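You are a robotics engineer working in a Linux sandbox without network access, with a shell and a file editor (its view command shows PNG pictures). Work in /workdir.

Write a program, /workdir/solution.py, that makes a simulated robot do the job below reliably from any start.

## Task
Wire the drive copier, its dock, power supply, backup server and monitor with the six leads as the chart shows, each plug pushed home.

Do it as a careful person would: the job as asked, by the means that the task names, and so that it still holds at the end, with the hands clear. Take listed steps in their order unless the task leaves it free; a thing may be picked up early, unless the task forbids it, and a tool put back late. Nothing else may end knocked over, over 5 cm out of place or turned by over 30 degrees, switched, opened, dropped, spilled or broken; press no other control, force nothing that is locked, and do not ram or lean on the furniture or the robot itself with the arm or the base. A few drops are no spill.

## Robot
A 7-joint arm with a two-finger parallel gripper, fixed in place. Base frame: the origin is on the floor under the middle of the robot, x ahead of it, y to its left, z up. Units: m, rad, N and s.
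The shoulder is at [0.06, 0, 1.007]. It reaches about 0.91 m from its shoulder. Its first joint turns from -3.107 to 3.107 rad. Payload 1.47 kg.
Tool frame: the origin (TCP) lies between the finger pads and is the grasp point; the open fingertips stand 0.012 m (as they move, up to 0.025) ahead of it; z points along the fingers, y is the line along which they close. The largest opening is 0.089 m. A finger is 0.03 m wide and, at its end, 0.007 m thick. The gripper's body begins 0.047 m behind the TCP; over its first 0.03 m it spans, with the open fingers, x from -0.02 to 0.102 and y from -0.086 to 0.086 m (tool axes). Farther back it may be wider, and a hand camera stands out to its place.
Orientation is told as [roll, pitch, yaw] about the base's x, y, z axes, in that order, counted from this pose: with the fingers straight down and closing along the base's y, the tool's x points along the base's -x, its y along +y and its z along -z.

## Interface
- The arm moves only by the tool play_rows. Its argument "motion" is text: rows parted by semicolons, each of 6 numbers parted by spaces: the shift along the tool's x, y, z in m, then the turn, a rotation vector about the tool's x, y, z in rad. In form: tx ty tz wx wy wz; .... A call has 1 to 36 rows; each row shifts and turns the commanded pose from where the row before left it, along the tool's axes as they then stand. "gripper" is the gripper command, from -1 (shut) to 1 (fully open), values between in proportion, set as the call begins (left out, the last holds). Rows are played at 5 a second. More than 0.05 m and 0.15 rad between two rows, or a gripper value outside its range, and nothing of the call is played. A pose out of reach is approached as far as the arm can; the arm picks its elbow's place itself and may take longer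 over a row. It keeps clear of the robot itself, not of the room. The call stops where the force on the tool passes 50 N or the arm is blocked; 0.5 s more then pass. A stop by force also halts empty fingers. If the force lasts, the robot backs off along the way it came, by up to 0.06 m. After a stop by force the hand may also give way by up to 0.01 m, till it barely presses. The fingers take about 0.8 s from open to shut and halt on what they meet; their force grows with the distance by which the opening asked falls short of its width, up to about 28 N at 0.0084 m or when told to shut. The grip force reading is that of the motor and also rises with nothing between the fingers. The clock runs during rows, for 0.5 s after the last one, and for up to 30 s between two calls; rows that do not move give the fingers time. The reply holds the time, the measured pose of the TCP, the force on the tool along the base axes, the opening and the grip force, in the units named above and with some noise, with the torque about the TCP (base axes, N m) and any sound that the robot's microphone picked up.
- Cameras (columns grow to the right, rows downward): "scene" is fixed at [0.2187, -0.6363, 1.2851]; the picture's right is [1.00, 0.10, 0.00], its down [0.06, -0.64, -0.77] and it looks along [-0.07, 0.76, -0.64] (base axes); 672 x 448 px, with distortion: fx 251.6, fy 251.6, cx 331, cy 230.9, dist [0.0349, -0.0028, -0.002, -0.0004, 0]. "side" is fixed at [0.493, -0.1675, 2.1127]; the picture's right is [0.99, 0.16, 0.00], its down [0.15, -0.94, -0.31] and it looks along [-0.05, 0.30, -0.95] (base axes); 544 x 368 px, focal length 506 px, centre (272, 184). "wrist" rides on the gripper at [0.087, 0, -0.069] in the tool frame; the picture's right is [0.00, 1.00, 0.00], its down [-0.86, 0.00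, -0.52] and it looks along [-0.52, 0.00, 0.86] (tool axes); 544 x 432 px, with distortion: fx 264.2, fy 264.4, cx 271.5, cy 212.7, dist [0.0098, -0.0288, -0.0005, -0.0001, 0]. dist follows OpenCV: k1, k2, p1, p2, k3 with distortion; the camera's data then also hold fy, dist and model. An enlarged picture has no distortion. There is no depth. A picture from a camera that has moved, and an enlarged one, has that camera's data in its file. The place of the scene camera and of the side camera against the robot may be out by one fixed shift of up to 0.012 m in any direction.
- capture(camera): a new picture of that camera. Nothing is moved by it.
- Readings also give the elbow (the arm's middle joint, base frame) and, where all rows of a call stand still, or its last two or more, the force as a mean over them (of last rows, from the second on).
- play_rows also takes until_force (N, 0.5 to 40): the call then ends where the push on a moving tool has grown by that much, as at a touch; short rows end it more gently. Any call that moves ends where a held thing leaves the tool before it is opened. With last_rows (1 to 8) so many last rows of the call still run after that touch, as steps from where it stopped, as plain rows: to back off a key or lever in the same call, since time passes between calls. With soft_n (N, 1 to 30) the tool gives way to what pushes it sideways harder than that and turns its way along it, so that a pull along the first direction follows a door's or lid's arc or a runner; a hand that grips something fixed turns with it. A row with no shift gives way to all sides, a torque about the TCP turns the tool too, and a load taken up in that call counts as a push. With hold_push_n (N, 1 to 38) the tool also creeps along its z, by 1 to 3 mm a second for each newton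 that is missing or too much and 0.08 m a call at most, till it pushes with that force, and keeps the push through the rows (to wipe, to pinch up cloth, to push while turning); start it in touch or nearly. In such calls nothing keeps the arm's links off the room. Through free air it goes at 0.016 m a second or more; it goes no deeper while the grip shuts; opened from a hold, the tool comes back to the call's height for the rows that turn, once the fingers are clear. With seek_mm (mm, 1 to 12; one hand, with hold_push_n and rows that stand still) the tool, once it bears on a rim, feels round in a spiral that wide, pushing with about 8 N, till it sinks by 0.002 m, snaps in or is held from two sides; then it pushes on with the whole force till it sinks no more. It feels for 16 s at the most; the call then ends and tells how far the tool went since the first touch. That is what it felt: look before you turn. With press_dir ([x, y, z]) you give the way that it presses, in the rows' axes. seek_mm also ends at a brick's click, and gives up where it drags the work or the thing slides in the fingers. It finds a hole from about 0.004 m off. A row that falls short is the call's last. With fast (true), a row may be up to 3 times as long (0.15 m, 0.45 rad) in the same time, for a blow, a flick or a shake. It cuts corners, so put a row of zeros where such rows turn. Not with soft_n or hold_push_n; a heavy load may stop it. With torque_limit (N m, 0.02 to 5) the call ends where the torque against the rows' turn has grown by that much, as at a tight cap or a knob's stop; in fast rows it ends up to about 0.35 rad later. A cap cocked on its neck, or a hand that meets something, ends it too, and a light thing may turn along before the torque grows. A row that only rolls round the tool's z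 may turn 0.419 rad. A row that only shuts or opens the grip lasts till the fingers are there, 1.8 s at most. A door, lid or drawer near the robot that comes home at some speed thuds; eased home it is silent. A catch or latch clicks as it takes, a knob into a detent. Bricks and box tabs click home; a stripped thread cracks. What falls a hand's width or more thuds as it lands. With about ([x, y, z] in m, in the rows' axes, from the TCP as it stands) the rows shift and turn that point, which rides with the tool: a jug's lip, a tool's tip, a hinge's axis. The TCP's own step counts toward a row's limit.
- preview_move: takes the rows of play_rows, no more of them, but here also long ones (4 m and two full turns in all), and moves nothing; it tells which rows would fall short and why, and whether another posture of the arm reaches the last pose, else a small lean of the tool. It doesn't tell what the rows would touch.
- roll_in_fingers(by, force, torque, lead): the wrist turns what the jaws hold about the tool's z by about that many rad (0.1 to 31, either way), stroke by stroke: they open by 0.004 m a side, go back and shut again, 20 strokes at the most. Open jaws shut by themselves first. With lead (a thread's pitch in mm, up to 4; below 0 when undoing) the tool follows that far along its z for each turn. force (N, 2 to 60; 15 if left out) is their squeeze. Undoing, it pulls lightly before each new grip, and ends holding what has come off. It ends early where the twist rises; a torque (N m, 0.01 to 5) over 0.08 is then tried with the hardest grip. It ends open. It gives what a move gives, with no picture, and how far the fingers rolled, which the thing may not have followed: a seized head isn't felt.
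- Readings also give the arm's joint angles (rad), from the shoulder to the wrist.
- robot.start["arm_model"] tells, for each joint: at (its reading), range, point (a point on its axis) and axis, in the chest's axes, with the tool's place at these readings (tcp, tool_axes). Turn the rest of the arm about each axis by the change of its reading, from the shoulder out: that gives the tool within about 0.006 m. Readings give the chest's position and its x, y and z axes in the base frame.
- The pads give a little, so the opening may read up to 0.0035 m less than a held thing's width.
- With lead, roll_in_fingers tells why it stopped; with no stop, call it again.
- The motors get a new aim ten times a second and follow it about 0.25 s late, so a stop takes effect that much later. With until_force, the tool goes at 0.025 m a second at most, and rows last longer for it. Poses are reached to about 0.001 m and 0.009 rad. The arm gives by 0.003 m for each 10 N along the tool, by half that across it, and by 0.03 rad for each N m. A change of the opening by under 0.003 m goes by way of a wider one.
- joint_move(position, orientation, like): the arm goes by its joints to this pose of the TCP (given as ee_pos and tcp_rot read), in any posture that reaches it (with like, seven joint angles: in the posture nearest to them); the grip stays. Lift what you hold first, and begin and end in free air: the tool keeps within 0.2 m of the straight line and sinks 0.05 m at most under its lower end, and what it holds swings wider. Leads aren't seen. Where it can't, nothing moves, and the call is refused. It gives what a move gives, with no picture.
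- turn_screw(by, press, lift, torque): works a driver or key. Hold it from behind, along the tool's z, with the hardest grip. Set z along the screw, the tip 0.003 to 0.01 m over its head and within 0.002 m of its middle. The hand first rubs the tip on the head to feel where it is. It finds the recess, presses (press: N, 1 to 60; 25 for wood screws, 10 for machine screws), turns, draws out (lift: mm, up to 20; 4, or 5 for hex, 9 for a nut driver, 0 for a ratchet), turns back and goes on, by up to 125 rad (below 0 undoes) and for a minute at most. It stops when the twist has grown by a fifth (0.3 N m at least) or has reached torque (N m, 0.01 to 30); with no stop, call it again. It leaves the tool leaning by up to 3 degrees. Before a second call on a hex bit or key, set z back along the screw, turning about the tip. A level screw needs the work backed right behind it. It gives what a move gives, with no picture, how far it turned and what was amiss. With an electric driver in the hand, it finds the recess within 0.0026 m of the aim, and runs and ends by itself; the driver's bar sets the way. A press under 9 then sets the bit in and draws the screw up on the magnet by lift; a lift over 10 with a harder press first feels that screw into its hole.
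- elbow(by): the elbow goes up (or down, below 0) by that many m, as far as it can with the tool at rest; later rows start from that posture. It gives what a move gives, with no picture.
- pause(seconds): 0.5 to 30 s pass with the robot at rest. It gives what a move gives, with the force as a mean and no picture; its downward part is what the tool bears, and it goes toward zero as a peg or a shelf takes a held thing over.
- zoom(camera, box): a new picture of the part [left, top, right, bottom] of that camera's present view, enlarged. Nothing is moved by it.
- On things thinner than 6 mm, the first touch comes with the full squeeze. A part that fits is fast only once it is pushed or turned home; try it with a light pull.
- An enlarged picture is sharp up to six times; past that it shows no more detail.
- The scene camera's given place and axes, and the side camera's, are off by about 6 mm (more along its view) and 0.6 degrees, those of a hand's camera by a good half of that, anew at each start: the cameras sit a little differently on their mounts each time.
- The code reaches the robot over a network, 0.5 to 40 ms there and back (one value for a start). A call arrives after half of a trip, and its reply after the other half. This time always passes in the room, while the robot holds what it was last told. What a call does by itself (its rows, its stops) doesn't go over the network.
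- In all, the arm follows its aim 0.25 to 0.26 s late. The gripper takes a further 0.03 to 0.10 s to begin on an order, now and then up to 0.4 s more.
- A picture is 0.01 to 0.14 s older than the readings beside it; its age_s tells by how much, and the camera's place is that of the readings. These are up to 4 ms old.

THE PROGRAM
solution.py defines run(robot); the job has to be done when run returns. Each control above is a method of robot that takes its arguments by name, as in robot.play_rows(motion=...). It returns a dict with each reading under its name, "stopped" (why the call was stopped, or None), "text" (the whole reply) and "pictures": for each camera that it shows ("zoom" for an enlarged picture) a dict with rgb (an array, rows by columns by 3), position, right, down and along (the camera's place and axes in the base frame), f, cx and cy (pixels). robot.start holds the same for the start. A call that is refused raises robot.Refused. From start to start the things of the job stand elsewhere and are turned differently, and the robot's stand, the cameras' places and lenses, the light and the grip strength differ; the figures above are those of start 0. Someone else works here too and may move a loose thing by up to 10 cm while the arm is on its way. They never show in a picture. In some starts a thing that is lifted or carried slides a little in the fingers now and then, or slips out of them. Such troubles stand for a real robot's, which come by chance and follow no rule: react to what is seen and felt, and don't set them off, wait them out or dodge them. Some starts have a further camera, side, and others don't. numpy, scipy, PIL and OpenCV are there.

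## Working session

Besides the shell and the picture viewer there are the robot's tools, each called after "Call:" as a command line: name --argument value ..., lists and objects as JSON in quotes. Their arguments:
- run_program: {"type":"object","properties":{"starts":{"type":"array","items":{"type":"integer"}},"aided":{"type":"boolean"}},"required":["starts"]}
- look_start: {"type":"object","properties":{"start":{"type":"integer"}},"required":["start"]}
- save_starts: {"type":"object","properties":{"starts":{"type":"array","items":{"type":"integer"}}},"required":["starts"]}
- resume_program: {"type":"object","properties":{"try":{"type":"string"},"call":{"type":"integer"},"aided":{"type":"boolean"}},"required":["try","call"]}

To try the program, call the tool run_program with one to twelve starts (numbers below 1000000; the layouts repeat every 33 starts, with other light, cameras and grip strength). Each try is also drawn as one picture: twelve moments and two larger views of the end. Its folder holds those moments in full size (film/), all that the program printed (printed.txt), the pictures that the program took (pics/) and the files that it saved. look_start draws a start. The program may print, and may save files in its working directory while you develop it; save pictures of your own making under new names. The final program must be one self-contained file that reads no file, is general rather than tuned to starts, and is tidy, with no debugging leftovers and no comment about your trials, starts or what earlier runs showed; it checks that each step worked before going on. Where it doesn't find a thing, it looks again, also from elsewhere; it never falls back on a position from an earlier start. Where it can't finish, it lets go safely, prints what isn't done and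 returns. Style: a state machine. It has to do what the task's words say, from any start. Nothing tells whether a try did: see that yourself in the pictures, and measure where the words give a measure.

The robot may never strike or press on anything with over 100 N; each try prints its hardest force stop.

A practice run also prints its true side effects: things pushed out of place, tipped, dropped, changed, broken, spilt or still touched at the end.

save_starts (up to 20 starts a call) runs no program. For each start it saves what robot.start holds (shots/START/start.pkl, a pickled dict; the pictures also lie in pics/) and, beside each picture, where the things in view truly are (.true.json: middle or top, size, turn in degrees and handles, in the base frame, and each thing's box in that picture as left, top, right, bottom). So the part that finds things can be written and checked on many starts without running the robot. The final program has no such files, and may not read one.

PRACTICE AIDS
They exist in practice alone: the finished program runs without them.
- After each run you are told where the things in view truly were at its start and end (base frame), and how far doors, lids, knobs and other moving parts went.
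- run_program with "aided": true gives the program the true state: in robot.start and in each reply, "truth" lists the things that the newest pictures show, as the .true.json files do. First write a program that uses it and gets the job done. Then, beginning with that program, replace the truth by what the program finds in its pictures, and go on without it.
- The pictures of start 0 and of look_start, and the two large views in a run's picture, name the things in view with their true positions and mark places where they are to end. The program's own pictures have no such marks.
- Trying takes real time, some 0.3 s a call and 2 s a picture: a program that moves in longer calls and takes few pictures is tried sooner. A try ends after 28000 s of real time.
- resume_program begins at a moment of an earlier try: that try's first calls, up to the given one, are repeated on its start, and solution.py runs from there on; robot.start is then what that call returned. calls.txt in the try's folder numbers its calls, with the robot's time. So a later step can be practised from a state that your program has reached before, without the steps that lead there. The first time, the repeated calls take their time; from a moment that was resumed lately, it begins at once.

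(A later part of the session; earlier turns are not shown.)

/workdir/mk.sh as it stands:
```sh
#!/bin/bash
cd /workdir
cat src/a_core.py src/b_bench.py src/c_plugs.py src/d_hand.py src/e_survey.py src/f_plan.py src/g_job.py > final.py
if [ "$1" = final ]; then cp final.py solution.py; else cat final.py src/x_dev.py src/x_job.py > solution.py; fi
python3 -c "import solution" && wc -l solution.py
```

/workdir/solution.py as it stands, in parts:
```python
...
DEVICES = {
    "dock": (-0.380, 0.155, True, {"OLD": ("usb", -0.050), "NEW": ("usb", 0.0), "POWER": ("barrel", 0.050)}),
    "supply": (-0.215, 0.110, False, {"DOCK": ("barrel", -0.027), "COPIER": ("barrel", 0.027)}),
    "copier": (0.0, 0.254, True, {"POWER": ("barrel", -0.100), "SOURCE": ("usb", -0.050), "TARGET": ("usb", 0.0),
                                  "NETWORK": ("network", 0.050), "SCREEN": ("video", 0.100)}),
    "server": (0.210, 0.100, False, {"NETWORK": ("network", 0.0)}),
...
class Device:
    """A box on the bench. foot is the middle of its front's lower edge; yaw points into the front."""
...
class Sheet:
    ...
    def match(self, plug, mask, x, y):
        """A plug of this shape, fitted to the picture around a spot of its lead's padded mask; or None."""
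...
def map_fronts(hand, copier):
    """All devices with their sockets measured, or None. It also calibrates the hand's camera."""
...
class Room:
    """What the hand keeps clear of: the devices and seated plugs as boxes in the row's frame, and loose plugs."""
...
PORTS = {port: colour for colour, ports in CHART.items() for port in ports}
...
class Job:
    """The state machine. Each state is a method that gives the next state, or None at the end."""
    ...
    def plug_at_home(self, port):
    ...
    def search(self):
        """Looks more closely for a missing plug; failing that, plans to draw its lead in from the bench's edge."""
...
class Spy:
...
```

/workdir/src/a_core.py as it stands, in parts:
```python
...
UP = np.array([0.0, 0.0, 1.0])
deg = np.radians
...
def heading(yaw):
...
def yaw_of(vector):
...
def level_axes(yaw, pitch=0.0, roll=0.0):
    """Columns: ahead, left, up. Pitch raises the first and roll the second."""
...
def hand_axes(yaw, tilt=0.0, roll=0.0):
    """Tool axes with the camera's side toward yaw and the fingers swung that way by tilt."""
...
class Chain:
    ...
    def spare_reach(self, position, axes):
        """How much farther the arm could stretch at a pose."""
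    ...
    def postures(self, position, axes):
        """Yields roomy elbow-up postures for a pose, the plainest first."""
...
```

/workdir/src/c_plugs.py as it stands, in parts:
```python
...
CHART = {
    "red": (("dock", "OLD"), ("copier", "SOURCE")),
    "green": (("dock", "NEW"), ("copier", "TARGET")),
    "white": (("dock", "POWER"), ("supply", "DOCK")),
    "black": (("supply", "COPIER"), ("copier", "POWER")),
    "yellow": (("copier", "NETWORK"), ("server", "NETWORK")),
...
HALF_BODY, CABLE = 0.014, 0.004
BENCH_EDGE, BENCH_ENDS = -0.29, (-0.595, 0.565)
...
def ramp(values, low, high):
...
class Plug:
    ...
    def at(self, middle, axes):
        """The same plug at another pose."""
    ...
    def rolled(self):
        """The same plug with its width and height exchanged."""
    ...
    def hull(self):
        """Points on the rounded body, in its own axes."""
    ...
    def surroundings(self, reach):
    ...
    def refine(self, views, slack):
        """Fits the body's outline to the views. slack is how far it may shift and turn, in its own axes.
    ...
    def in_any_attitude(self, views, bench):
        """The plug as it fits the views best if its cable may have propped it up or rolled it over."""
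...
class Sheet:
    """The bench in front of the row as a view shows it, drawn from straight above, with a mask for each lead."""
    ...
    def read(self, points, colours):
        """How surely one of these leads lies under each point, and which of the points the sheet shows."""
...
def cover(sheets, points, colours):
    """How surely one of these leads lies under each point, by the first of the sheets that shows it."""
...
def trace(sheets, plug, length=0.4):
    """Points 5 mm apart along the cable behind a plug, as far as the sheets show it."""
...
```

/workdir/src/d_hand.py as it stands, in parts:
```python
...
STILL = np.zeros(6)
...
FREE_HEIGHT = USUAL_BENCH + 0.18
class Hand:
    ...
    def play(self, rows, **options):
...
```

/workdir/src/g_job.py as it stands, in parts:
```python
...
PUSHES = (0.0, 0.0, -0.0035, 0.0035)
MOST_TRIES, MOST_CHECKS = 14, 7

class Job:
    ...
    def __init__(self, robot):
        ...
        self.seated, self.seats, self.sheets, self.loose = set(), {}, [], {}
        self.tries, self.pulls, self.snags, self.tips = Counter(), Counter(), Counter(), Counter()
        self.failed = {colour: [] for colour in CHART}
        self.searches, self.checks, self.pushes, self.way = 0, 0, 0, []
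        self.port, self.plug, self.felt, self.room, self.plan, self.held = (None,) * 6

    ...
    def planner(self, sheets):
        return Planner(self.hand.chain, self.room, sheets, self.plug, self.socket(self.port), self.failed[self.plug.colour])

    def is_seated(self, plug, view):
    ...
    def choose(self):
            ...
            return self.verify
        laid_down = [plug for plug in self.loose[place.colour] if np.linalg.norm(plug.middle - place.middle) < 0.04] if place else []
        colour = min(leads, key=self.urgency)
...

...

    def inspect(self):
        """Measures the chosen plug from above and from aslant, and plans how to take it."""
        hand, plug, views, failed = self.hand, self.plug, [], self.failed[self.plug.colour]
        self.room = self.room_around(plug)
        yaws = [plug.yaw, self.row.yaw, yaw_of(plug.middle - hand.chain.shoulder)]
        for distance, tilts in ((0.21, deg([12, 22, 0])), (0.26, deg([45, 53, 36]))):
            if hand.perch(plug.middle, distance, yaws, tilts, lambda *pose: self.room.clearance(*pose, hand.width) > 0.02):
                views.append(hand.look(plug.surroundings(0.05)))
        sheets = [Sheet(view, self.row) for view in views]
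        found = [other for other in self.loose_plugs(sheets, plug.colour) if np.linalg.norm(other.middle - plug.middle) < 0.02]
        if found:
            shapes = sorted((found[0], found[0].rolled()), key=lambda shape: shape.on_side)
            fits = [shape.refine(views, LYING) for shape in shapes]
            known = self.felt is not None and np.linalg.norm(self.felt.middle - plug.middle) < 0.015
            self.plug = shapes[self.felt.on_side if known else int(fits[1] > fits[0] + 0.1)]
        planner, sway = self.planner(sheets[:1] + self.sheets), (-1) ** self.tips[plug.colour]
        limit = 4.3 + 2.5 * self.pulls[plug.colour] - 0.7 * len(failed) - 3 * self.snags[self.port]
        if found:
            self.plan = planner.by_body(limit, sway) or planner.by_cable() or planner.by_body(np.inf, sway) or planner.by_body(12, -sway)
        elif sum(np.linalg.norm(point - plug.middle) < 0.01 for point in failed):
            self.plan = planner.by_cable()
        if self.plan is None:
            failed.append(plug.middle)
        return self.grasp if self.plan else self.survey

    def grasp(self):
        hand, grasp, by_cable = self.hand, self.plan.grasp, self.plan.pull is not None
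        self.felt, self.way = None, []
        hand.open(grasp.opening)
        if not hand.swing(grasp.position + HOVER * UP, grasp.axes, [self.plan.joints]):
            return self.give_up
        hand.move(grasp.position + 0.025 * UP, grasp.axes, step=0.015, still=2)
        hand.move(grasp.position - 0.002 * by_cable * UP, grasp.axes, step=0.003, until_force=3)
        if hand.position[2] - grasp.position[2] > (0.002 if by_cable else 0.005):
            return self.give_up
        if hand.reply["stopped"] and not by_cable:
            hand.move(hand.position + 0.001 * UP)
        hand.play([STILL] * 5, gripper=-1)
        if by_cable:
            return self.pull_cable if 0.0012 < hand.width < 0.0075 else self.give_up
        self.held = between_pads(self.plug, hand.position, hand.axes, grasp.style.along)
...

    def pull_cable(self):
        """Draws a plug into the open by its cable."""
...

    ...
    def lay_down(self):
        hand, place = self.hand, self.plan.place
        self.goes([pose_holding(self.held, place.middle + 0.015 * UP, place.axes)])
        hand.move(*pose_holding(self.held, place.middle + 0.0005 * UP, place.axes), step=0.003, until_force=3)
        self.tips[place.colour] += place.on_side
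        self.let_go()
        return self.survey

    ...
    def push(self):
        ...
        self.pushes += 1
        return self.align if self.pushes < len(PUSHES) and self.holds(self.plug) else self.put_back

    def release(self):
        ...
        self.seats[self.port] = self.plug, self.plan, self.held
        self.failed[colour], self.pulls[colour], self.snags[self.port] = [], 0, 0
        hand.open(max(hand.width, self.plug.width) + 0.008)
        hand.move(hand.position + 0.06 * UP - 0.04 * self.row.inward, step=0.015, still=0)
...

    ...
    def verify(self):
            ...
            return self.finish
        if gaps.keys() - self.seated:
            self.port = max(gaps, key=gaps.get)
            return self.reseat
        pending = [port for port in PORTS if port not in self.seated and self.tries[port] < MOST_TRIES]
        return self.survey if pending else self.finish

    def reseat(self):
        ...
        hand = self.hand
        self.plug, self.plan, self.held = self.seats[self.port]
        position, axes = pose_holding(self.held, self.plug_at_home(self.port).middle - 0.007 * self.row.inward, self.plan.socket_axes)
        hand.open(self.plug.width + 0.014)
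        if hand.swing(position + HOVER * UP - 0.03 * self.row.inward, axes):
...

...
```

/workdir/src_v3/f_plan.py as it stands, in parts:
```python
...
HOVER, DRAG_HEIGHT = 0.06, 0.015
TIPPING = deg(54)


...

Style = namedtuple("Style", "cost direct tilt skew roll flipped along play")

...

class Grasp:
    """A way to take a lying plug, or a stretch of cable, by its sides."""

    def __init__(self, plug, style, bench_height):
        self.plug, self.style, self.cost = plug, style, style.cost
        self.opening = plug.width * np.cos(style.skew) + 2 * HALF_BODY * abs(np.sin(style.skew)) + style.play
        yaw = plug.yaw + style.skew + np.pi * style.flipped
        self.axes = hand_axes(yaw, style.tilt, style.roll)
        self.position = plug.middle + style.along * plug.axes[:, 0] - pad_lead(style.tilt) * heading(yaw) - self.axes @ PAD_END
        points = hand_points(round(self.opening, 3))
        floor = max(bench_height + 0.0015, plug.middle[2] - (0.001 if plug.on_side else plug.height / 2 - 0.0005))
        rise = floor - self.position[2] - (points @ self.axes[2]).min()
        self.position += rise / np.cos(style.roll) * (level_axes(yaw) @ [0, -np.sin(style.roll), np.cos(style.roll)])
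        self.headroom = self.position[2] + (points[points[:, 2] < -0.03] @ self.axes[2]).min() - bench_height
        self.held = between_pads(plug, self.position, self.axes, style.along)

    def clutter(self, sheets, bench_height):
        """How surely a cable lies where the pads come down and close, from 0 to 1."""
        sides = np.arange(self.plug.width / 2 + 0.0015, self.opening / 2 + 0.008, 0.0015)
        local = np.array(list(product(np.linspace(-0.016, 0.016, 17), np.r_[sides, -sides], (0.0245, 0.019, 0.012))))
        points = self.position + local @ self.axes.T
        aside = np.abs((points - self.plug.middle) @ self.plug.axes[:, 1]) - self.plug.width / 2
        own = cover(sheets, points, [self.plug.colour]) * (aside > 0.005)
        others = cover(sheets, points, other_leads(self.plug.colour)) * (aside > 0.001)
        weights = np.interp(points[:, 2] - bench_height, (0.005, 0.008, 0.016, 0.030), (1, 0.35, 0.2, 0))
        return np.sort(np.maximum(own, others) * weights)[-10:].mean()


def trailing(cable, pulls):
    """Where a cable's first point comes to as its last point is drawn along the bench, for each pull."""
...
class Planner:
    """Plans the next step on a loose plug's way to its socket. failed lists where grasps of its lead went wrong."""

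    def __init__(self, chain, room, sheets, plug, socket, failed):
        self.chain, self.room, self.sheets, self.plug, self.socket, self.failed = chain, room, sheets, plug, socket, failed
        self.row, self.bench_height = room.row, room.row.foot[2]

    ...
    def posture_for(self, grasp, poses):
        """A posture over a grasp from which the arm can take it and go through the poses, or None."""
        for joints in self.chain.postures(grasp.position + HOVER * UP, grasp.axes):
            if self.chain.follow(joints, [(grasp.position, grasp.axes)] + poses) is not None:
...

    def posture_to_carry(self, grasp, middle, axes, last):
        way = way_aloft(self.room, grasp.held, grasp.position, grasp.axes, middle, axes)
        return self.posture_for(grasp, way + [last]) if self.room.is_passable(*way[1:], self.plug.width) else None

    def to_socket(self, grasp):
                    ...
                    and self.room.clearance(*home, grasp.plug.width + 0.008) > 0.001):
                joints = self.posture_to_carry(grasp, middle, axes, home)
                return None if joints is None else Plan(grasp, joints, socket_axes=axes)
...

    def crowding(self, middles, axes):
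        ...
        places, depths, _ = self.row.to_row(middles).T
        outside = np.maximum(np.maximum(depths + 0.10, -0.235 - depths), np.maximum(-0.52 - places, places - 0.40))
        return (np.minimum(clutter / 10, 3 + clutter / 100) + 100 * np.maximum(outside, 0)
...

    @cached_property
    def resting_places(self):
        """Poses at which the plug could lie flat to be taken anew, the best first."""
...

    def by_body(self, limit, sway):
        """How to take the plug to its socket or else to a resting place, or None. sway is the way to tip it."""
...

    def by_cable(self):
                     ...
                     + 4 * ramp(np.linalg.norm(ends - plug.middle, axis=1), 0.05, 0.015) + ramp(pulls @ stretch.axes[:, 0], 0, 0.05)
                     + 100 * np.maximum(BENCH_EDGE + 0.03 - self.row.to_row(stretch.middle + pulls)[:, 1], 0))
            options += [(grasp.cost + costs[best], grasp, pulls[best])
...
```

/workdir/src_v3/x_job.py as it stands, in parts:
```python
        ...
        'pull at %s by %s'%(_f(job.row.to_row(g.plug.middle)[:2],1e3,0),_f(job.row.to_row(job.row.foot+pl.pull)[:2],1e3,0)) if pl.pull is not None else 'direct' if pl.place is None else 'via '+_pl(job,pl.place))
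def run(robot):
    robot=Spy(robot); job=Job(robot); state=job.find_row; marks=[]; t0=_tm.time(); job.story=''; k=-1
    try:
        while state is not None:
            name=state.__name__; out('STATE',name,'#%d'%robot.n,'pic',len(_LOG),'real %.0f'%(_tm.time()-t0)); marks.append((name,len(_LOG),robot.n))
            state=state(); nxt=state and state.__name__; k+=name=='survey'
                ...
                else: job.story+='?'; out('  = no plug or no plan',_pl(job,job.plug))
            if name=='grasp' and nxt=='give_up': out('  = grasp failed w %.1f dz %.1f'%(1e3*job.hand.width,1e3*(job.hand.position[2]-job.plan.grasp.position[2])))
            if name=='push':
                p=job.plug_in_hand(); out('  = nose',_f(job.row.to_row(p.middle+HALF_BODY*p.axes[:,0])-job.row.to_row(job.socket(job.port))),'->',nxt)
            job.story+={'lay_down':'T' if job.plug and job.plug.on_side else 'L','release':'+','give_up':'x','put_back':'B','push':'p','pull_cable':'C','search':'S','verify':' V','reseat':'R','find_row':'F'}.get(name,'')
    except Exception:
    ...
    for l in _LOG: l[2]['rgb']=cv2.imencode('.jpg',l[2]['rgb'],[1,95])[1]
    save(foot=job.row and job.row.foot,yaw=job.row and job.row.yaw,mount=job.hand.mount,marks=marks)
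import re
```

```bash
cd /workdir && python3 - <<'E'
import re
def sub(path, old, new, count=1):
    t=open(path).read()
    assert t.count(old)>=1, (path, old[:60])
    assert count!=1 or t.count(old)==1, (path, old[:60], t.count(old))
    open(path,'w').write(t.replace(old,new))
P='src/f_plan.py'
sub(P,'''TIPPING = deg(54)
''','''TIPPING, OVERROLL, OVERROLL_HEIGHT = deg(50), deg(105), 0.12
''')
t=open(P).read()
a=t.index('class Grasp:'); b=t.index('    def clutter(')
t=t[:a]+'''class Grasp:
    """A way to take a lying plug, or a stretch of cable, by its sides. The hand leans with a plug that is propped up."""

    def __init__(self, plug, style, bench_height):
        self.plug, self.style, self.cost, self.postures = plug, style, style.cost, None
        roll = np.clip(plug.roll, -deg(15), deg(15)) * (abs(plug.roll) > deg(6))
        frame = level_axes(plug.yaw, plug.pitch * (abs(plug.pitch) > deg(8)), roll)
        across = plug.width + plug.height * abs(np.sin(plug.roll - roll))
        self.opening = across * np.cos(style.skew) + 2 * HALF_BODY * abs(np.sin(style.skew)) + style.play
        yaw = style.skew + np.pi * style.flipped
        self.axes = frame @ hand_axes(yaw, style.tilt, style.roll)
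        shift = style.along * plug.axes[:, 0] - pad_lead(style.tilt) * frame @ heading(yaw) - self.axes @ PAD_END
        points = shift + hand_points(round(self.opening, 3)) @ self.axes.T
        outward = frame @ level_axes(yaw, 0, style.roll)[:, 2]
        depth = 0.001 if plug.on_side else plug.height / 2 - 0.0005
        rise = max((-depth - (points @ frame[:, 2]).min()) / np.cos(style.roll),
                   (bench_height + 0.0015 - plug.middle[2] - points[:, 2].min()) / outward[2])
        self.position = plug.middle + shift + rise * outward
        points = hand_points(round(self.opening, 3))
        self.headroom = self.position[2] + (points[points[:, 2] < -0.03] @ self.axes[2]).min() - bench_height
        self.held = between_pads(plug, self.position, self.axes, style.along)

    def as_it_is(self, hand, held):
        """This grasp as the hand has it now."""
        grasp = copy(self)
        grasp.position, grasp.axes, grasp.postures, grasp.held = hand.position, hand.axes, [hand.joints], held
        return grasp

'''+t[b:]
open(P,'w').write(t)
sub(P,'''        for joints in self.chain.postures(grasp.position + HOVER * UP, grasp.axes):''',
'''        for joints in grasp.postures or self.chain.postures(np.r_[grasp.position[:2], FREE_HEIGHT], grasp.axes):''')
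sub(P,'''    def posture_to_carry(self, grasp, middle, axes, last):
        way = way_aloft(self.room, grasp.held, grasp.position, grasp.axes, middle, axes)
        return self.posture_for(grasp, way + [last])''','''    def posture_to_carry(self, grasp, middle, axes, last):
        way = way_aloft(self.room, grasp.held, grasp.position, grasp.axes, middle, axes)
        return self.posture_for(grasp, way + last)''')
sub(P,'''joints = self.posture_to_carry(grasp, middle, axes, home)''','''joints = self.posture_to_carry(grasp, middle, axes, [home])''')
sub(P,'''failed lists where grasps of its lead went wrong."""

    def __init__(self, chain, room, sheets, plug, socket, failed):
        self.chain, self.room, self.sheets, self.plug, self.socket, self.failed = chain, room, sheets, plug, socket, failed
''','''failed lists where grasps of its lead went wrong,
    and rests where it was laid down before."""

    def __init__(self, chain, room, sheets, plug, socket, failed, rests):
        self.chain, self.room, self.sheets, self.plug = chain, room, sheets, plug
        self.socket, self.failed, self.rests = socket, failed, rests
''')
sub(P,'''np.maximum(depths + 0.10, -0.235 - depths)''','''np.maximum(depths + 0.10, -0.221 - depths)''')
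t=open(P).read()
a=t.index('    @cached_property\n    def resting_places'); b=t.index('    def by_body(')
t=t[:a]+'''    def crossing(self, start, shifts):
        """How surely each of these ways leads over the plug's own cable, which would throw a loop in it."""
        points = start + np.linspace(0, 1, 60)[:, None] * shifts[:, None]
        return (cover(self.sheets, points, [self.plug.colour]) * (np.linalg.norm(points - start, axis=2) > 0.03)).max(1)

    @cached_property
    def resting_places(self):
        """Poses at which the plug could lie flat to be taken anew, the best first.

        A plug on its side is drawn straight ahead of its cable, since a bend behind it would keep it from tipping.
        """
        plug, flat = self.plug, self.plug.rolled() if self.plug.on_side else self.plug
        spots = product(np.arange(-0.5, 0.35, 0.015), np.arange(-0.22, -0.10, 0.015), [flat.height / 2])
        middles = self.row.from_row(np.array(list(spots)))
        reach = np.linalg.norm(plug.middle - self.socket) / 2 + 0.15
        middles = middles[np.linalg.norm(middles - (plug.middle + self.socket) / 2, axis=1) < reach]
        ways = (8 * np.linalg.norm(middles - plug.middle, axis=1) + 5 * np.linalg.norm(middles - self.socket, axis=1)
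                + self.crossing(plug.middle, middles - plug.middle)
                + sum(ramp(np.linalg.norm(middles - rest, axis=1), 0.07, 0.02) for rest in self.rests))
        cable = trace(self.sheets, plug, 0.13)
        spans, places = middles - cable[-1], []
        for swing in deg(np.arange(-150, 181, 30) if plug.on_side else np.arange(-60, 91, 30)):
            axes = level_axes(self.row.yaw + swing)
            costs = self.crowding(middles, axes) + ways + 0.3 * abs(swing)
            if plug.on_side and len(cable) > 8:
                costs += 30 * np.linalg.norm(spans - (0.005 * len(cable) + 0.03) * axes[:, 0], axis=1)
            places += [(cost, flat.at(middle, axes)) for cost, middle in zip(costs, middles)]
        roomy = (place for _, place in sorted(places, key=lambda place: place[0])
                 if min(self.chain.spare_reach(place.middle, hand_axes(place.yaw + swing, deg(53))) for swing in (0, 0.4)) > 0.03)
        return list(islice(roomy, 150))

    def tipped(self, grasp, place, sway):
        """The pose at which a plug held on its side is let go so that it tips over onto its face."""
        axes = level_axes(place.yaw, 0, sway * TIPPING)
        position, tool = pose_holding(grasp.held, place.middle, axes)
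        lowest = min(position[2] + (hand_points(round(grasp.opening, 3)) @ tool[2]).min() - 0.002,
                     place.middle[2] + (self.plug.hull() @ axes[2]).min())
        return self.plug.at(place.middle + (self.bench_height - lowest) * UP, axes)

    def to_rest(self, grasp, sway):
        """The plan that tips the plug onto its face, or lays it down where a direct grasp can take it on; or None."""
        styles = [style for style in PLUG_STYLES if style.direct and style.skew == 0 and style.cost < 0.35]
        refused = []
        for place in self.resting_places:
            if any(place.yaw == other.yaw and np.linalg.norm(place.middle - other.middle) < 0.06 for other in refused):
                continue
            rest = self.tipped(grasp, place, sway) if self.plug.on_side else place
            way = way_down(grasp.held, rest) + [pose_holding(grasp.held, rest.middle, rest.axes)]
            if min(self.chain.spare_reach(*pose) for pose in way) < 0.01:
                continue
            if min(self.room.clearance(*pose, grasp.opening) for pose in way) > (0.02 if self.plug.on_side else 0.008):
                joints = self.posture_to_carry(grasp, place.middle, place.axes, way)
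                if joints is not None and (self.plug.on_side
                                           or any(self.to_socket(Grasp(place, style, self.bench_height)) for style in styles)):
                    return Plan(grasp, joints, place=rest)
            refused.append(place)
            if len(refused) > 7:
                break
        return None

'''+t[b:]
open(P,'w').write(t)
sub(P,'''Style = namedtuple(''','''def way_down(held, place):
    """The tool's poses that lower a held plug to just over a place. One that is to tip over is first rolled well past
    its face, so that the twist in its cable won't stand it up again."""
    rolls = np.sign(place.roll) * np.array([0.0, OVERROLL, TIPPING]) if place.on_side else []
    return ([pose_holding(held, place.middle + OVERROLL_HEIGHT * UP, level_axes(place.yaw, 0, roll)) for roll in rolls]
            + [pose_holding(held, place.middle + 0.015 * UP, place.axes)])


Style = namedtuple(''')
sub(P,'''                     + 100 * np.maximum(BENCH_EDGE + 0.03 - self.row.to_row(stretch.middle + pulls)[:, 1], 0))''',
'''                     + 100 * np.maximum(BENCH_EDGE + 0.05 - self.row.to_row(stretch.middle + pulls)[:, 1], 0)
                     + 5 * np.linalg.norm(pulls, axis=1) + self.crossing(stretch.middle, pulls))''')

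G='src/g_job.py'
sub(G,'MOST_TRIES, MOST_CHECKS = 14, 7','MOST_TRIES, MOST_CHECKS = 20, 7')
sub(G,'''        self.tries, self.pulls, self.snags, self.tips = Counter(), Counter(), Counter(), Counter()
        self.failed = {colour: [] for colour in CHART}
''','''        self.tries, self.pulls, self.snags, self.tips, self.reseats = (Counter() for _ in range(5))
        self.failed, self.rests = ({colour: [] for colour in CHART} for _ in range(2))
''')
sub(G,'''self.port, self.plug, self.felt, self.room, self.plan, self.held = (None,) * 6''','''self.port, self.plug, self.room, self.plan, self.held = (None,) * 5''')
sub(G,'''        return Planner(self.hand.chain, self.room, sheets, self.plug, self.socket(self.port), self.failed[self.plug.colour])
''','''        colour = self.plug.colour
        return Planner(self.hand.chain, self.room, sheets, self.plug, self.socket(self.port), self.failed[colour], self.rests[colour])

    def sway(self):
        """The way to tip a plug that lies on its side: at first the way it leans, and after two tries the other."""
        return (-1) ** (self.tips[self.plug.colour] // 2 + int(self.plug.roll < -deg(6)))

    def close_view(self, plug, distance, yaws, tilts):
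        """A list of one enlarged view of a plug, or of none if the hand can't get there."""
        hand = self.hand
        if hand.perch(plug.middle, distance, yaws, deg(tilts), lambda *pose: self.room.clearance(*pose, hand.width) > 0.02):
            return [hand.look(plug.surroundings(0.05))]
        return []

    def measure(self, plug, views):
        """The plug as the views show it. Unless it plainly lies flat, it is also looked at from the side."""
        flat = plug.rolled() if plug.on_side else copy(plug)
        if flat.refine(views, LYING) >= 0.88:
            return flat
        views = views + self.close_view(plug, 0.24, plug.yaw + deg([90, -90, 60, -60, 120, -120]), (45, 36, 53))
        propped = flat.in_any_attitude(views, self.row.foot)
        return propped if propped.fit > flat.refine(views, LYING) + 0.04 else flat
''')
sub(G,'''if np.linalg.norm(plug.middle - place.middle) < 0.04] if place''','''if np.linalg.norm(plug.middle - place.middle) < 0.08] if place''')
t=open(G).read()
a=t.index('    def inspect('); b=t.index('    def pull_cable(')
t=t[:a]+'''    def inspect(self):
        """Measures the chosen plug from above and from aslant, and plans how to take it."""
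        plug, failed = self.plug, self.failed[self.plug.colour]
        self.room = self.room_around(plug)
        yaws = [plug.yaw, self.row.yaw, yaw_of(plug.middle - self.hand.chain.shoulder)]
        views = self.close_view(plug, 0.21, yaws, (12, 22, 0)) + self.close_view(plug, 0.26, yaws, (45, 53, 36))
        sheets = [Sheet(view, self.row) for view in views]
        found = [other for other in self.loose_plugs(sheets, plug.colour) if np.linalg.norm(other.middle - plug.middle) < 0.02]
        measured = self.measure((found + [plug])[0], views) if views else None
        if measured and measured.fit > (0.4 if found else 0.7):
            self.plug = measured
            planner, sway = self.planner(sheets[:1] + self.sheets), self.sway()
            limit = 4.3 + 2.5 * self.pulls[plug.colour] - 0.7 * len(failed) - 3 * self.snags[self.port]
            self.plan = planner.by_body(limit, sway) or planner.by_cable() or planner.by_body(np.inf, sway) or planner.by_body(12, -sway)
        elif any(np.linalg.norm(point - plug.middle) < 0.01 for point in failed):
            self.plan = self.planner(sheets[:1] + self.sheets).by_cable()
        if self.plan is None:
            failed.append(plug.middle)
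        return self.grasp if self.plan else self.survey

    def grasp(self):
        hand, grasp, by_cable = self.hand, self.plan.grasp, self.plan.pull is not None
        self.way = []
        hand.open(grasp.opening)
        if not hand.swing(np.r_[grasp.position[:2], FREE_HEIGHT], grasp.axes, [self.plan.joints]):
            return self.give_up
        if hand.move(grasp.position + 0.025 * UP, grasp.axes, step=0.02, still=2):
            hand.move(grasp.position - 0.002 * by_cable * UP, grasp.axes, step=0.003, until_force=3)
        if hand.position[2] - grasp.position[2] > (0.002 if by_cable else 0.005):
            return self.give_up
        if hand.reply["stopped"] and not by_cable:
            hand.move(hand.position + 0.001 * UP)
        hand.play([STILL] * 5, gripper=-1)
        if by_cable:
            return self.pull_cable if 0.0012 < hand.width < 0.0075 else self.give_up
        other_face = not self.holds(self.plug) and self.holds(self.plug.rolled())
        self.plug = self.plug.rolled() if other_face else self.plug
        self.held = between_pads(self.plug, hand.position, hand.axes, grasp.style.along)
        if not 0.008 < hand.width < self.plug.width + 0.0045:
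            return self.give_up
        return self.rethink if other_face or self.plan.place is None and not self.holds(self.plug) else self.carry

    def rethink(self):
        """Plans to lay down a plug that can't go in as it is held."""
        self.plug = self.plug_in_hand()
        planner, grasp = self.planner(self.sheets), self.plan.grasp.as_it_is(self.hand, self.held)
        plan = planner.to_rest(grasp, self.sway()) or planner.to_rest(grasp, -self.sway())
        if plan is None:
            return self.put_back
        self.failed[self.plug.colour].append(self.plan.grasp.position)
        self.plan, self.way = plan, []
        return self.carry

    def give_up(self):
        self.failed[self.plug.colour].append(self.plan.grasp.position)
        self.let_go()
        self.plan = None
        return self.survey

'''+t[b:]
open(G,'w').write(t)
sub(G,'''        self.goes([pose_holding(self.held, place.middle + 0.015 * UP, place.axes)])
        hand.move(*pose_holding(self.held, place.middle + 0.0005 * UP, place.axes), step=0.003, until_force=3)
        self.tips[place.colour] += place.on_side
''','''        self.goes(way_down(self.held, place))
        hand.move(*pose_holding(self.held, place.middle + 0.0005 * UP, place.axes), step=0.003, until_force=3)
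        self.tips[place.colour] += place.on_side
        self.rests[place.colour].append(place.middle)
''')
sub(G,'''        return self.align if self.pushes < len(PUSHES) and self.holds(self.plug) else self.put_back''',
'''        if hand.width < 0.006:
            return self.give_up
        return self.align if self.pushes < len(PUSHES) and self.holds(self.plug) else self.rethink''')
sub(G,'''        self.failed[colour], self.pulls[colour], self.snags[self.port] = [], 0, 0
''','''        self.failed[colour], self.rests[colour] = [], []
        self.pulls[colour] = self.tips[colour] = self.snags[self.port] = 0
''')
sub(G,'''        if gaps.keys() - self.seated:
            self.port = max(gaps, key=gaps.get)
            return self.reseat
''','''        proud = [port for port, gap in gaps.items() if gap > (0.0025 if self.reseats[port] else 0.0014)]
        if proud:
            self.port = min(proud, key=self.reseats.__getitem__)
            return self.reseat
''')
sub(G,'''        self.plug, self.plan, self.held = self.seats[self.port]
''','''        self.plug, self.plan, self.held = self.seats[self.port]
        self.reseats[self.port] += 1
''')
E
./mk.sh; python3 t_case.py 2>/dev/null; grep -n "HOVER" src/*.py | cut -c1-120
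```

```text
1720 solution.py
src/f_plan.py:7:HOVER, DRAG_HEIGHT = 0.06, 0.015
src/g_job.py:386:        if hand.swing(position + HOVER * UP - 0.03 * self.row.inward, axes):
```

```bash
cd /workdir && head -5 runs/020_start107/calls.txt | cut -c1-200; wc -l runs/020_start107/calls.txt; grep -c REFUSED runs/020_start107/dev.txt; grep -n "STATE survey" runs/020_start107/dev.txt | sed -n 8p; grep -B2 -A2 "STATE survey" runs/020_start107/dev.txt | sed -n 43,48p | cut -c1-150; sed -n 246,252p runs/020_start107/calls.txt | cut -c1-150; python3 -c "
import pickle;s=pickle.load(open('/workdir/shots/107/start.pkl','rb'));print(s.keys());print(s['arm_model'].keys())"
```

```text
1 3.7 s joint_move
2 4.7 s pause
3 4.8 s capture
4 7.2 s joint_move
5 8.5 s joint_move
1868 runs/020_start107/calls.txt
96
289:STATE survey #250 pic 55 real 628
   #249 play_rows move<let_go<lay_down t 427.1 p [0.3787, 0.2424, 0.7948] F [0.3, 0.3, 0.4] w 0.021 q [ 0.5  0.3 -0.2  2.5  1.3  1.1 -1.1]  
   #250 play_rows move<let_go<lay_down t 428.6 p [0.3782, 0.2437, 0.8641] F [-1.1, -0.1, -0.4] w 0.021 q [ 0.5  0.1 -0.3  2.5  1.2  1.1 -0.9]  
STATE survey #250 pic 55 real 628
   #251 joint_move joint_move<swing_to<swing<perch t 430.4 p [0.2265, 0.2878, 1.0901] F [-0.5, -0.6, -0.3] w 0.021 q [ 0.4 -0.8  0.4  2.4  0.3  1.3 -0
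   #253 zoom look<scan<survey pic 55
--
246 422.3 s play_rows
247 424.0 s play_rows
248 425.2 s play_rows
249 427.1 s play_rows
250 428.6 s play_rows
251 430.4 s joint_move
252 431.4 s pause
dict_keys(['stopped', 'text', 'time', 'ee_pos', 'tcp_rot', 'force', 'ft_torque', 'width', 'grip_force', 'joint angles', 'elbow', 'chest position', 'chest axes', 'pictures', 'arm_model'])
dict_keys(['at', 'range', 'point', 'axis', 'slides', 'tcp', 'tool_axes'])
```

```bash
cd /workdir && python3 - <<'E'
t=open('src/x_job.py').read()
t=t.replace("""def run(robot):
    robot=Spy(robot); job=Job(robot); state=job.find_row; marks=[]; t0=_tm.time(); job.story=''; k=-1
    try:
        while state is not None:
""","""RES=None
def _resume(robot):
    R=RES[min(RES,key=lambda t:abs(t-robot.start['time']))]
    st=dict(robot.start); st['pictures']=robot.capture(camera='wrist')['pictures']; st['arm_model']=R['model']; st['chest position']=R['chest']; robot.start=st
    job=Job(robot); job.hand.mount=np.array(R['mount']); c=Device('copier',R['foot'],R['yaw'])
    job.devices={n:Device(n,*R['devs'][n]) if R['devs'] else Device(n,c.foot+DEVICES[n][0]*c.right,c.yaw) for n in DEVICES}; job.row=job.devices['copier']
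    if R.get('map'):
        job.hand.mount=np.zeros(6); job.devices=map_fronts(job.hand,c); job.row=job.devices['copier']
    job.seated=set(R['seated'])
    for port in job.seated:
        p=job.plug_at_home(port); p=p.at(p.middle-0.15*c.inward-0.028*UP,p.axes); job.plug,job.port=p,port; job.room=Room(job.row,[],[])
        for s in PLUG_STYLES:
            g=Grasp(p,s,c.foot[2]); pl=s.direct and job.planner([]).to_socket(g)
            if pl: job.seats[port]=(p,pl,g.held); break
    job.plan=None
    if R['only']:
        for port in PORTS:
            if PORTS[port][0]!=R['only']: job.tries[port]=99
    return job,R
def run(robot):
    robot=Spy(robot); marks=[]; t0=_tm.time(); k=-1; R={}
    if RES: job,R=_resume(robot); state=job.survey
    else: job=Job(robot); state=job.find_row
    job.story=''
    try:
        while state is not None:
            if R.get('only') and (state.__name__ in('verify',) or k>=R['most'] and state.__name__=='grasp' or '+' in job.story and R['one']): break
""")
t=t.replace("'reseat':'R',","'reseat':'R','rethink':'~',")
t=t.replace("if name=='grasp' and nxt=='give_up'","if name=='rethink' and nxt=='carry': _plan(job)\n            if name=='grasp' and nxt in('give_up','rethink')")
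t=t.replace("mount=job.hand.mount,marks=marks)","mount=job.hand.mount,marks=marks,devs=job.devices and {n:(d.foot.tolist(),float(d.yaw)) for n,d in job.devices.items()})")
open('src/x_job.py','w').write(t)
E
cat > mkres.py <<'E'
# mkres.py RUN:pick[:colour[:most[:one]]] ... : dev build that can resume at these picks (pick 'e' = last verify)
import sys,glob,pickle,re,os,subprocess
subprocess.run('./mk.sh'); RES={}
for a in sys.argv[1:]:
    w=a.split(':'); run=glob.glob('runs/'+w[0])[0]; n=int(run.split('start')[1])
    D=pickle.load(open(run+'/log.pkl','rb')); st=pickle.load(open('shots/%d/start.pkl'%(n if os.path.exists('shots/%d'%n) else n%33),'rb'))
    L=open(run+'/dev.txt').read().split('STATE survey'); k=len(L)-2 if w[1]=='e' else int(w[1]); seated=set()
    for part in L[1:k+1]:
        if 'STATE release' in part: seated.add(eval(re.search(r"\('\w+', '\w+'\)",part.split('= chose')[1])[0]))
    call=int(re.match(r' #(\d+)',L[k+1])[1]); t=float(open(run+'/calls.txt').read().split('\n')[call-1].split()[1])
    RES[t]=dict(model=st['arm_model'],chest=list(st['chest position']),mount=D['mount'].tolist(),foot=D['foot'].tolist(),yaw=float(D['yaw']),devs=D.get('devs'),seated=sorted(seated),
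                only=w[2] if len(w)>2 else '',most=int(w[3]) if len(w)>3 else 99,one=len(w)>4,map=not D.get('devs') and len(w)<5)
    print(run[5:],'call',call,'t',t,len(seated))
open('solution.py','a').write('RES=%r\n'%RES)
E
python3 mkres.py 020_start107:7:r:4:1 020_start107:50:g:4:1 020_start113:16:g:4:1 020_start118:26:r:4:1; python3 -c "import solution"
```

```text
1744 solution.py
020_start107 call 250 t 428.6 2
020_start107 call 1408 t 2349.8 8
020_start113 call 543 t 937.6 10
020_start118 call 842 t 1548.5 11
```

Call:
resume_program --try "020_start107" --call 250 --aided true

```text
start 107: the program ran to its end; ended at 555 s after 81 calls; force stops 0; side effects: none; picture: runs/022_start107/film.png
truly, at the start (base frame, m): red lead middle [0.386, 0.353, 0.744]; red plug middle [0.22, 0.403, 0.745], turned 64.0 degrees; red plug middle [0.276, 0.458, 0.745], turned 69.0 degrees; green lead middle [0.289, 0.37, 0.742]; green plug middle [0.129, 0.388, 0.745], turned 74.0 degrees; green plug middle [0.141, 0.439, 0.745], turned 76.0 degrees; white lead middle [0.561, 0.19, 0.743]; white plug middle [0.46, 0.198, 0.746], turned 73.0 degrees; white plug middle [0.476, 0.248, 0.746], turned 70.0 degrees; black lead middle [0.433, 0.083, 0.743]; black plug middle [0.336, 0.116, 0.746], turned 57.0 degrees; black plug middle [0.364, 0.159, 0.746], turned 57.0 degrees; yellow lead middle [0.727, 0.005, 0.743]; yellow plug middle [0.619, 0.049, 0.746], turned 60.0 degrees; yellow plug middle [0.644, 0.094, 0.746], turned 60.0 degrees; purple lead middle [0.684, -0.06, 0.743]
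truly, at the end (base frame, m): red lead middle [0.418, 0.235, 0.749]; red plug middle [0.522, 0.275, 0.774], turned 135.0 degrees; red plug middle [0.219, 0.228, 0.746], turned -70.0 degrees; green lead middle [0.289, 0.371, 0.742]; green plug middle [0.129, 0.388, 0.745], turned 74.0 degrees; green plug middle [0.141, 0.439, 0.745], turned 76.0 degrees; white lead middle [0.577, 0.121, 0.743]; white plug middle [0.475, 0.192, 0.746], turned 54.0 degrees; white plug middle [0.524, 0.104, 0.746], turned 96.0 degrees; black lead middle [0.433, 0.083, 0.743]; black plug middle [0.336, 0.116, 0.746], turned 57.0 degrees; black plug middle [0.364, 0.159, 0.746], turned 57.0 degrees; yellow lead middle [0.727, 0.005, 0.743]; yellow plug middle [0.619, 0.049, 0.746], turned 60.0 degrees; yellow plug middle [0.645, 0.092, 0.747], turned 62.0 degrees; purple lead middle [0.635, 0.001, 0.756]
3  0rT.
```

```bash
cd /workdir; r=$(ls -d runs/* | tail -1); echo $r; python3 s.py ${r#runs/} 0 9 | cut -c1-220; grep STORY $r/dev.txt
```

```text
runs/022_start107
0 loose r(-238 -210)49/0.94 | R(-167 -80)-13/0.90 | g(-435 -166)121/0.89 | g(-407 -211)119/0.84 | w(-24 -105)99/0.86 | w(72 -134)141/0.82 | b(-67 -257)102/0.83 | b(-78 -206)103/0.72 | y(180 -104)106/0.99 | y(168 -55)106/
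0 chose red (-167.3 -80.4 9.0) yaw -13 pitch -0 roll -0 fit 0.90 side ('copier', 'SOURCE')
0 plug red (-167.6 -81.0 9.3) yaw -13 pitch 1 roll -7 fit 0.93 side  TRUE (-168.6 -82.6 8.4) tilt 90
0 plan tilt 15 skew 0 roll 0 flip 1 along 0 open 21 cost 3.0 via red (-140.0 -115.0 16.1) yaw 30 pitch 0 roll -50 fit 0.93 side
1 loose r(-241 -262)129/0.96 | r(-111 -103)48/0.93 | g(-435 -166)121/0.90 | g(-408 -211)120/0.85 | w(73 -133)141/0.86 | w(-24 -105)98/0.70 | b(-67 -257)102/0.82 | b(-79 -206)102/0.45 | y(180 -104)106/0.99 | y(168 -55)106
1 chose red (-110.8 -102.6 6.0) yaw 48 pitch -0 roll -0 fit 0.93 ('copier', 'SOURCE')
1 plug red (-112.0 -102.9 7.2) yaw 46 pitch -8 roll -0 fit 0.94  TRUE (-112.1 -103.8 6.4) tilt 83
1 plan tilt 45 skew 0 roll 0 flip 0 along -10 open 27 cost 0.0 direct
1 inhand vs held: d (0.7 0.0 -2.8) pitch 2.2 fit 0.94 w 17.1
   #79 play_rows press<push t 552.5 p [0.5126, 0.2648, 0.7972] F [-0.5, -1.1, 0.9] w 0.0171 STOP ['the tool went since the first touch: [0.0058, 0.0051, 0.0018]', 'heard: snap', 'stopped in row 3: it sank and bears again
1 nose (-0.9 0.7 -0.4) -> release
STORY 3  0rT 1rp+
STORY 3  0rT 1rp+
```

Call:
resume_program --try "020_start113" --call 543

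```text
start 113: the program ran to its end; ended at 1015 s after 36 calls; force stops 0; side effects: none; picture: runs/023_start113/film.png
truly, at the start (base frame, m): red lead middle [0.268, 0.483, 0.743]; red plug middle [0.126, 0.548, 0.745], turned 66.0 degrees; red plug middle [0.147, 0.595, 0.745], turned 66.0 degrees; green lead middle [0.214, 0.385, 0.742]; green plug middle [0.054, 0.403, 0.745], turned 74.0 degrees; green plug middle [0.068, 0.453, 0.745], turned 74.0 degrees; white lead middle [0.498, 0.112, 0.744]; white plug middle [0.411, 0.166, 0.746], turned 43.0 degrees; white plug middle [0.45, 0.203, 0.746], turned 43.0 degrees; black lead middle [0.409, 0.158, 0.743]; black plug middle [0.328, 0.221, 0.746], turned 38.0 degrees; black plug middle [0.369, 0.253, 0.746], turned 38.0 degrees; yellow lead middle [0.654, 0.035, 0.744]; yellow plug middle [0.578, 0.1, 0.746], turned 61.0 degrees; yellow plug middle [0.603, 0.146, 0.746], turned 61.0 degrees; purple lead middle [0.724, -0.092, 0.743]
truly, at the end (base frame, m): red lead middle [0.385, 0.318, 0.753]; red plug middle [0.487, 0.31, 0.774], turned -45.0 degrees; red plug middle [0.233, 0.356, 0.746], turned 54.0 degrees; green lead middle [0.315, 0.324, 0.757]; green plug middle [0.056, 0.403, 0.745], turned 68.0 degrees; green plug middle [0.522, 0.275, 0.774], turned -45.0 degrees; white lead middle [0.284, 0.413, 0.764]; white plug middle [0.289, 0.508, 0.774], turned -44.0 degrees; white plug middle [0.351, 0.446, 0.774], turned -45.0 degrees; black lead middle [0.355, 0.305, 0.757]; black plug middle [0.389, 0.407, 0.773], turned -45.0 degrees; black plug middle [0.452, 0.345, 0.774], turned -45.0 degrees; yellow lead middle [0.53, 0.12, 0.754]; yellow plug middle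 [0.559, 0.241, 0.774], turned -45.0 degrees; yellow plug middle [0.672, 0.128, 0.774], turned -45.0 degrees; purple lead middle [0.598, 0.037, 0.756]
11 .
```

Call:
resume_program --try "020_start118" --call 842

```text
start 118: the program ran to its end; ended at 1720 s after 135 calls; force stops 0; side effects: none; picture: runs/024_start118/film.png
truly, at the start (base frame, m): red lead middle [0.38, 0.472, 0.742]; red plug middle [0.229, 0.531, 0.745], turned 59.0 degrees; red plug middle [0.255, 0.575, 0.745], turned 60.0 degrees; green lead middle [0.169, 0.394, 0.74]; green plug middle [0.09, 0.535, 0.745], turned 20.0 degrees; green plug middle [0.139, 0.553, 0.745], turned 20.0 degrees; white lead middle [0.55, 0.188, 0.763]; white plug middle [0.507, 0.244, 0.746], turned 16.0 degrees; white plug middle [0.557, 0.258, 0.746], turned 16.0 degrees; black lead middle [0.484, 0.25, 0.743]; black plug middle [0.432, 0.312, 0.746], turned 52.0 degrees; black plug middle [0.464, 0.353, 0.746], turned 52.0 degrees; yellow lead middle [0.696, 0.071, 0.743]; yellow plug middle [0.624, 0.167, 0.746], turned 24.0 degrees; yellow plug middle [0.672, 0.188, 0.746], turned 24.0 degrees; purple lead middle [0.653, -0.027, 0.743]
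truly, at the end (base frame, m): red lead middle [0.338, 0.423, 0.755]; red plug middle [0.293, 0.641, 0.773], turned -20.0 degrees; red plug middle [0.262, 0.244, 0.707], turned 165.0 degrees; green lead middle [0.372, 0.388, 0.755]; green plug middle [0.325, 0.612, 0.774], turned -40.0 degrees; green plug middle [0.592, 0.346, 0.773], turned -47.0 degrees; white lead middle [0.33, 0.501, 0.774]; white plug middle [0.359, 0.577, 0.774], turned -52.0 degrees; white plug middle [0.422, 0.517, 0.774], turned -46.0 degrees; black lead middle [0.411, 0.423, 0.757]; black plug middle [0.459, 0.478, 0.774], turned -46.0 degrees; black plug middle [0.521, 0.416, 0.774], turned -46.0 degrees; yellow lead middle [0.612, 0.174, 0.758]; yellow plug middle [0.63, 0.311, 0.774], turned -45.0 degrees; yellow plug middle [0.743, 0.198, 0.774], turned -45.0 degrees; purple lead middle [0.667, 0.11, 0.756]
11  0r? 1r? 2rC 3r? 4r
```

```bash
cd /workdir; for r in $(ls -d runs/* | tail -2); do echo $r; python3 s.py ${r#runs/} 0 9 | grep -v "loose\|chose" | cut -c1-180; done
```

```text
runs/023_start113
0 plug green (-447.9 -210.8 6.2) yaw 116 pitch -2 roll 1 fit 0.93
0 plan tilt 45 skew 0 roll 0 flip 0 along -10 open 27 cost 0.5 direct
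0 inhand vs held: d (-0.2 0.0 -2.5) pitch 1.9 fit 0.96 w 17.2
   #34 play_rows press<push t 1012.1 p [0.512, 0.2642, 0.799] F [-0.6, -0.2, -0.4] w 0.0172 STOP ['the tool went since the first touch: [0.0065, 0.0063, 0.0038]', 'heard: snap', 's
0 nose (-0.4 0.6 -0.3) -> release
STORY 11  0gp+
runs/024_start118
0 no plug or no plan red (-175.7 -67.7 9.0) yaw -28 pitch -0 roll -1 fit 0.60 side
1 no plug or no plan red (-165.8 -259.8 9.0) yaw -153 pitch -0 roll 1 fit 0.48 side
2 plug red (-175.6 -67.5 9.0) yaw -28 pitch -0 roll -0 fit 0.60 side
2 plan tilt 30 skew 0 roll 0 flip 1 along 0 open 15 cost 2.0 pull at (-213 -93) by (78 -78)
   #80 play_rows move<grasp t 1653.0 p [0.3919, 0.4381, 0.7695] F [0.5, -0.3, 0.3] w 0.0149 STOP
   #83 play_rows move<pull_cable t 1658.3 p [0.389, 0.4135, 0.7838] F [-1.2, 0.1, 0.6] w 0.0028 STOP
3 no plug or no plan red (-169.1 -96.3 9.0) yaw -36 pitch -0 roll 0 fit 0.59 side
4 plug red (-170.0 -96.8 9.0) yaw -36 pitch -0 roll 0 fit 0.57 side
4 plan tilt 45 skew 0 roll 0 flip 0 along 0 open 15 cost 0.8 pull at (-268 -105) by (-78 -78)
STORY 11  0r? 1r? 2rC 3r? 4r
```

```bash
cd /workdir && export OMP_NUM_THREADS=1 OPENBLAS_NUM_THREADS=1 && python3 p.py 024_start118 s 0,3 020_start118 s 25,26 023_start113 s 0; grep "= loose" runs/024_start118/dev.txt runs/023_start113/dev.txt | cut -c1-200; grep STATE runs/024_start118/dev.txt | tail -1
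```

```text
runs/024_start118/dev.txt:  = loose R(-176 -68)-28/0.60
runs/024_start118/dev.txt:  = loose R(-166 -260)-153/0.48
runs/024_start118/dev.txt:  = loose R(-176 -68)-28/0.60
runs/024_start118/dev.txt:  = loose R(-169 -96)-36/0.59
runs/024_start118/dev.txt:  = loose R(-170 -97)-36/0.57
runs/023_start113/dev.txt:  = loose g(-448 -211)116/0.93 | g(-422 -255)118/0.91
STATE inspect #121 pic 33 real 170
```

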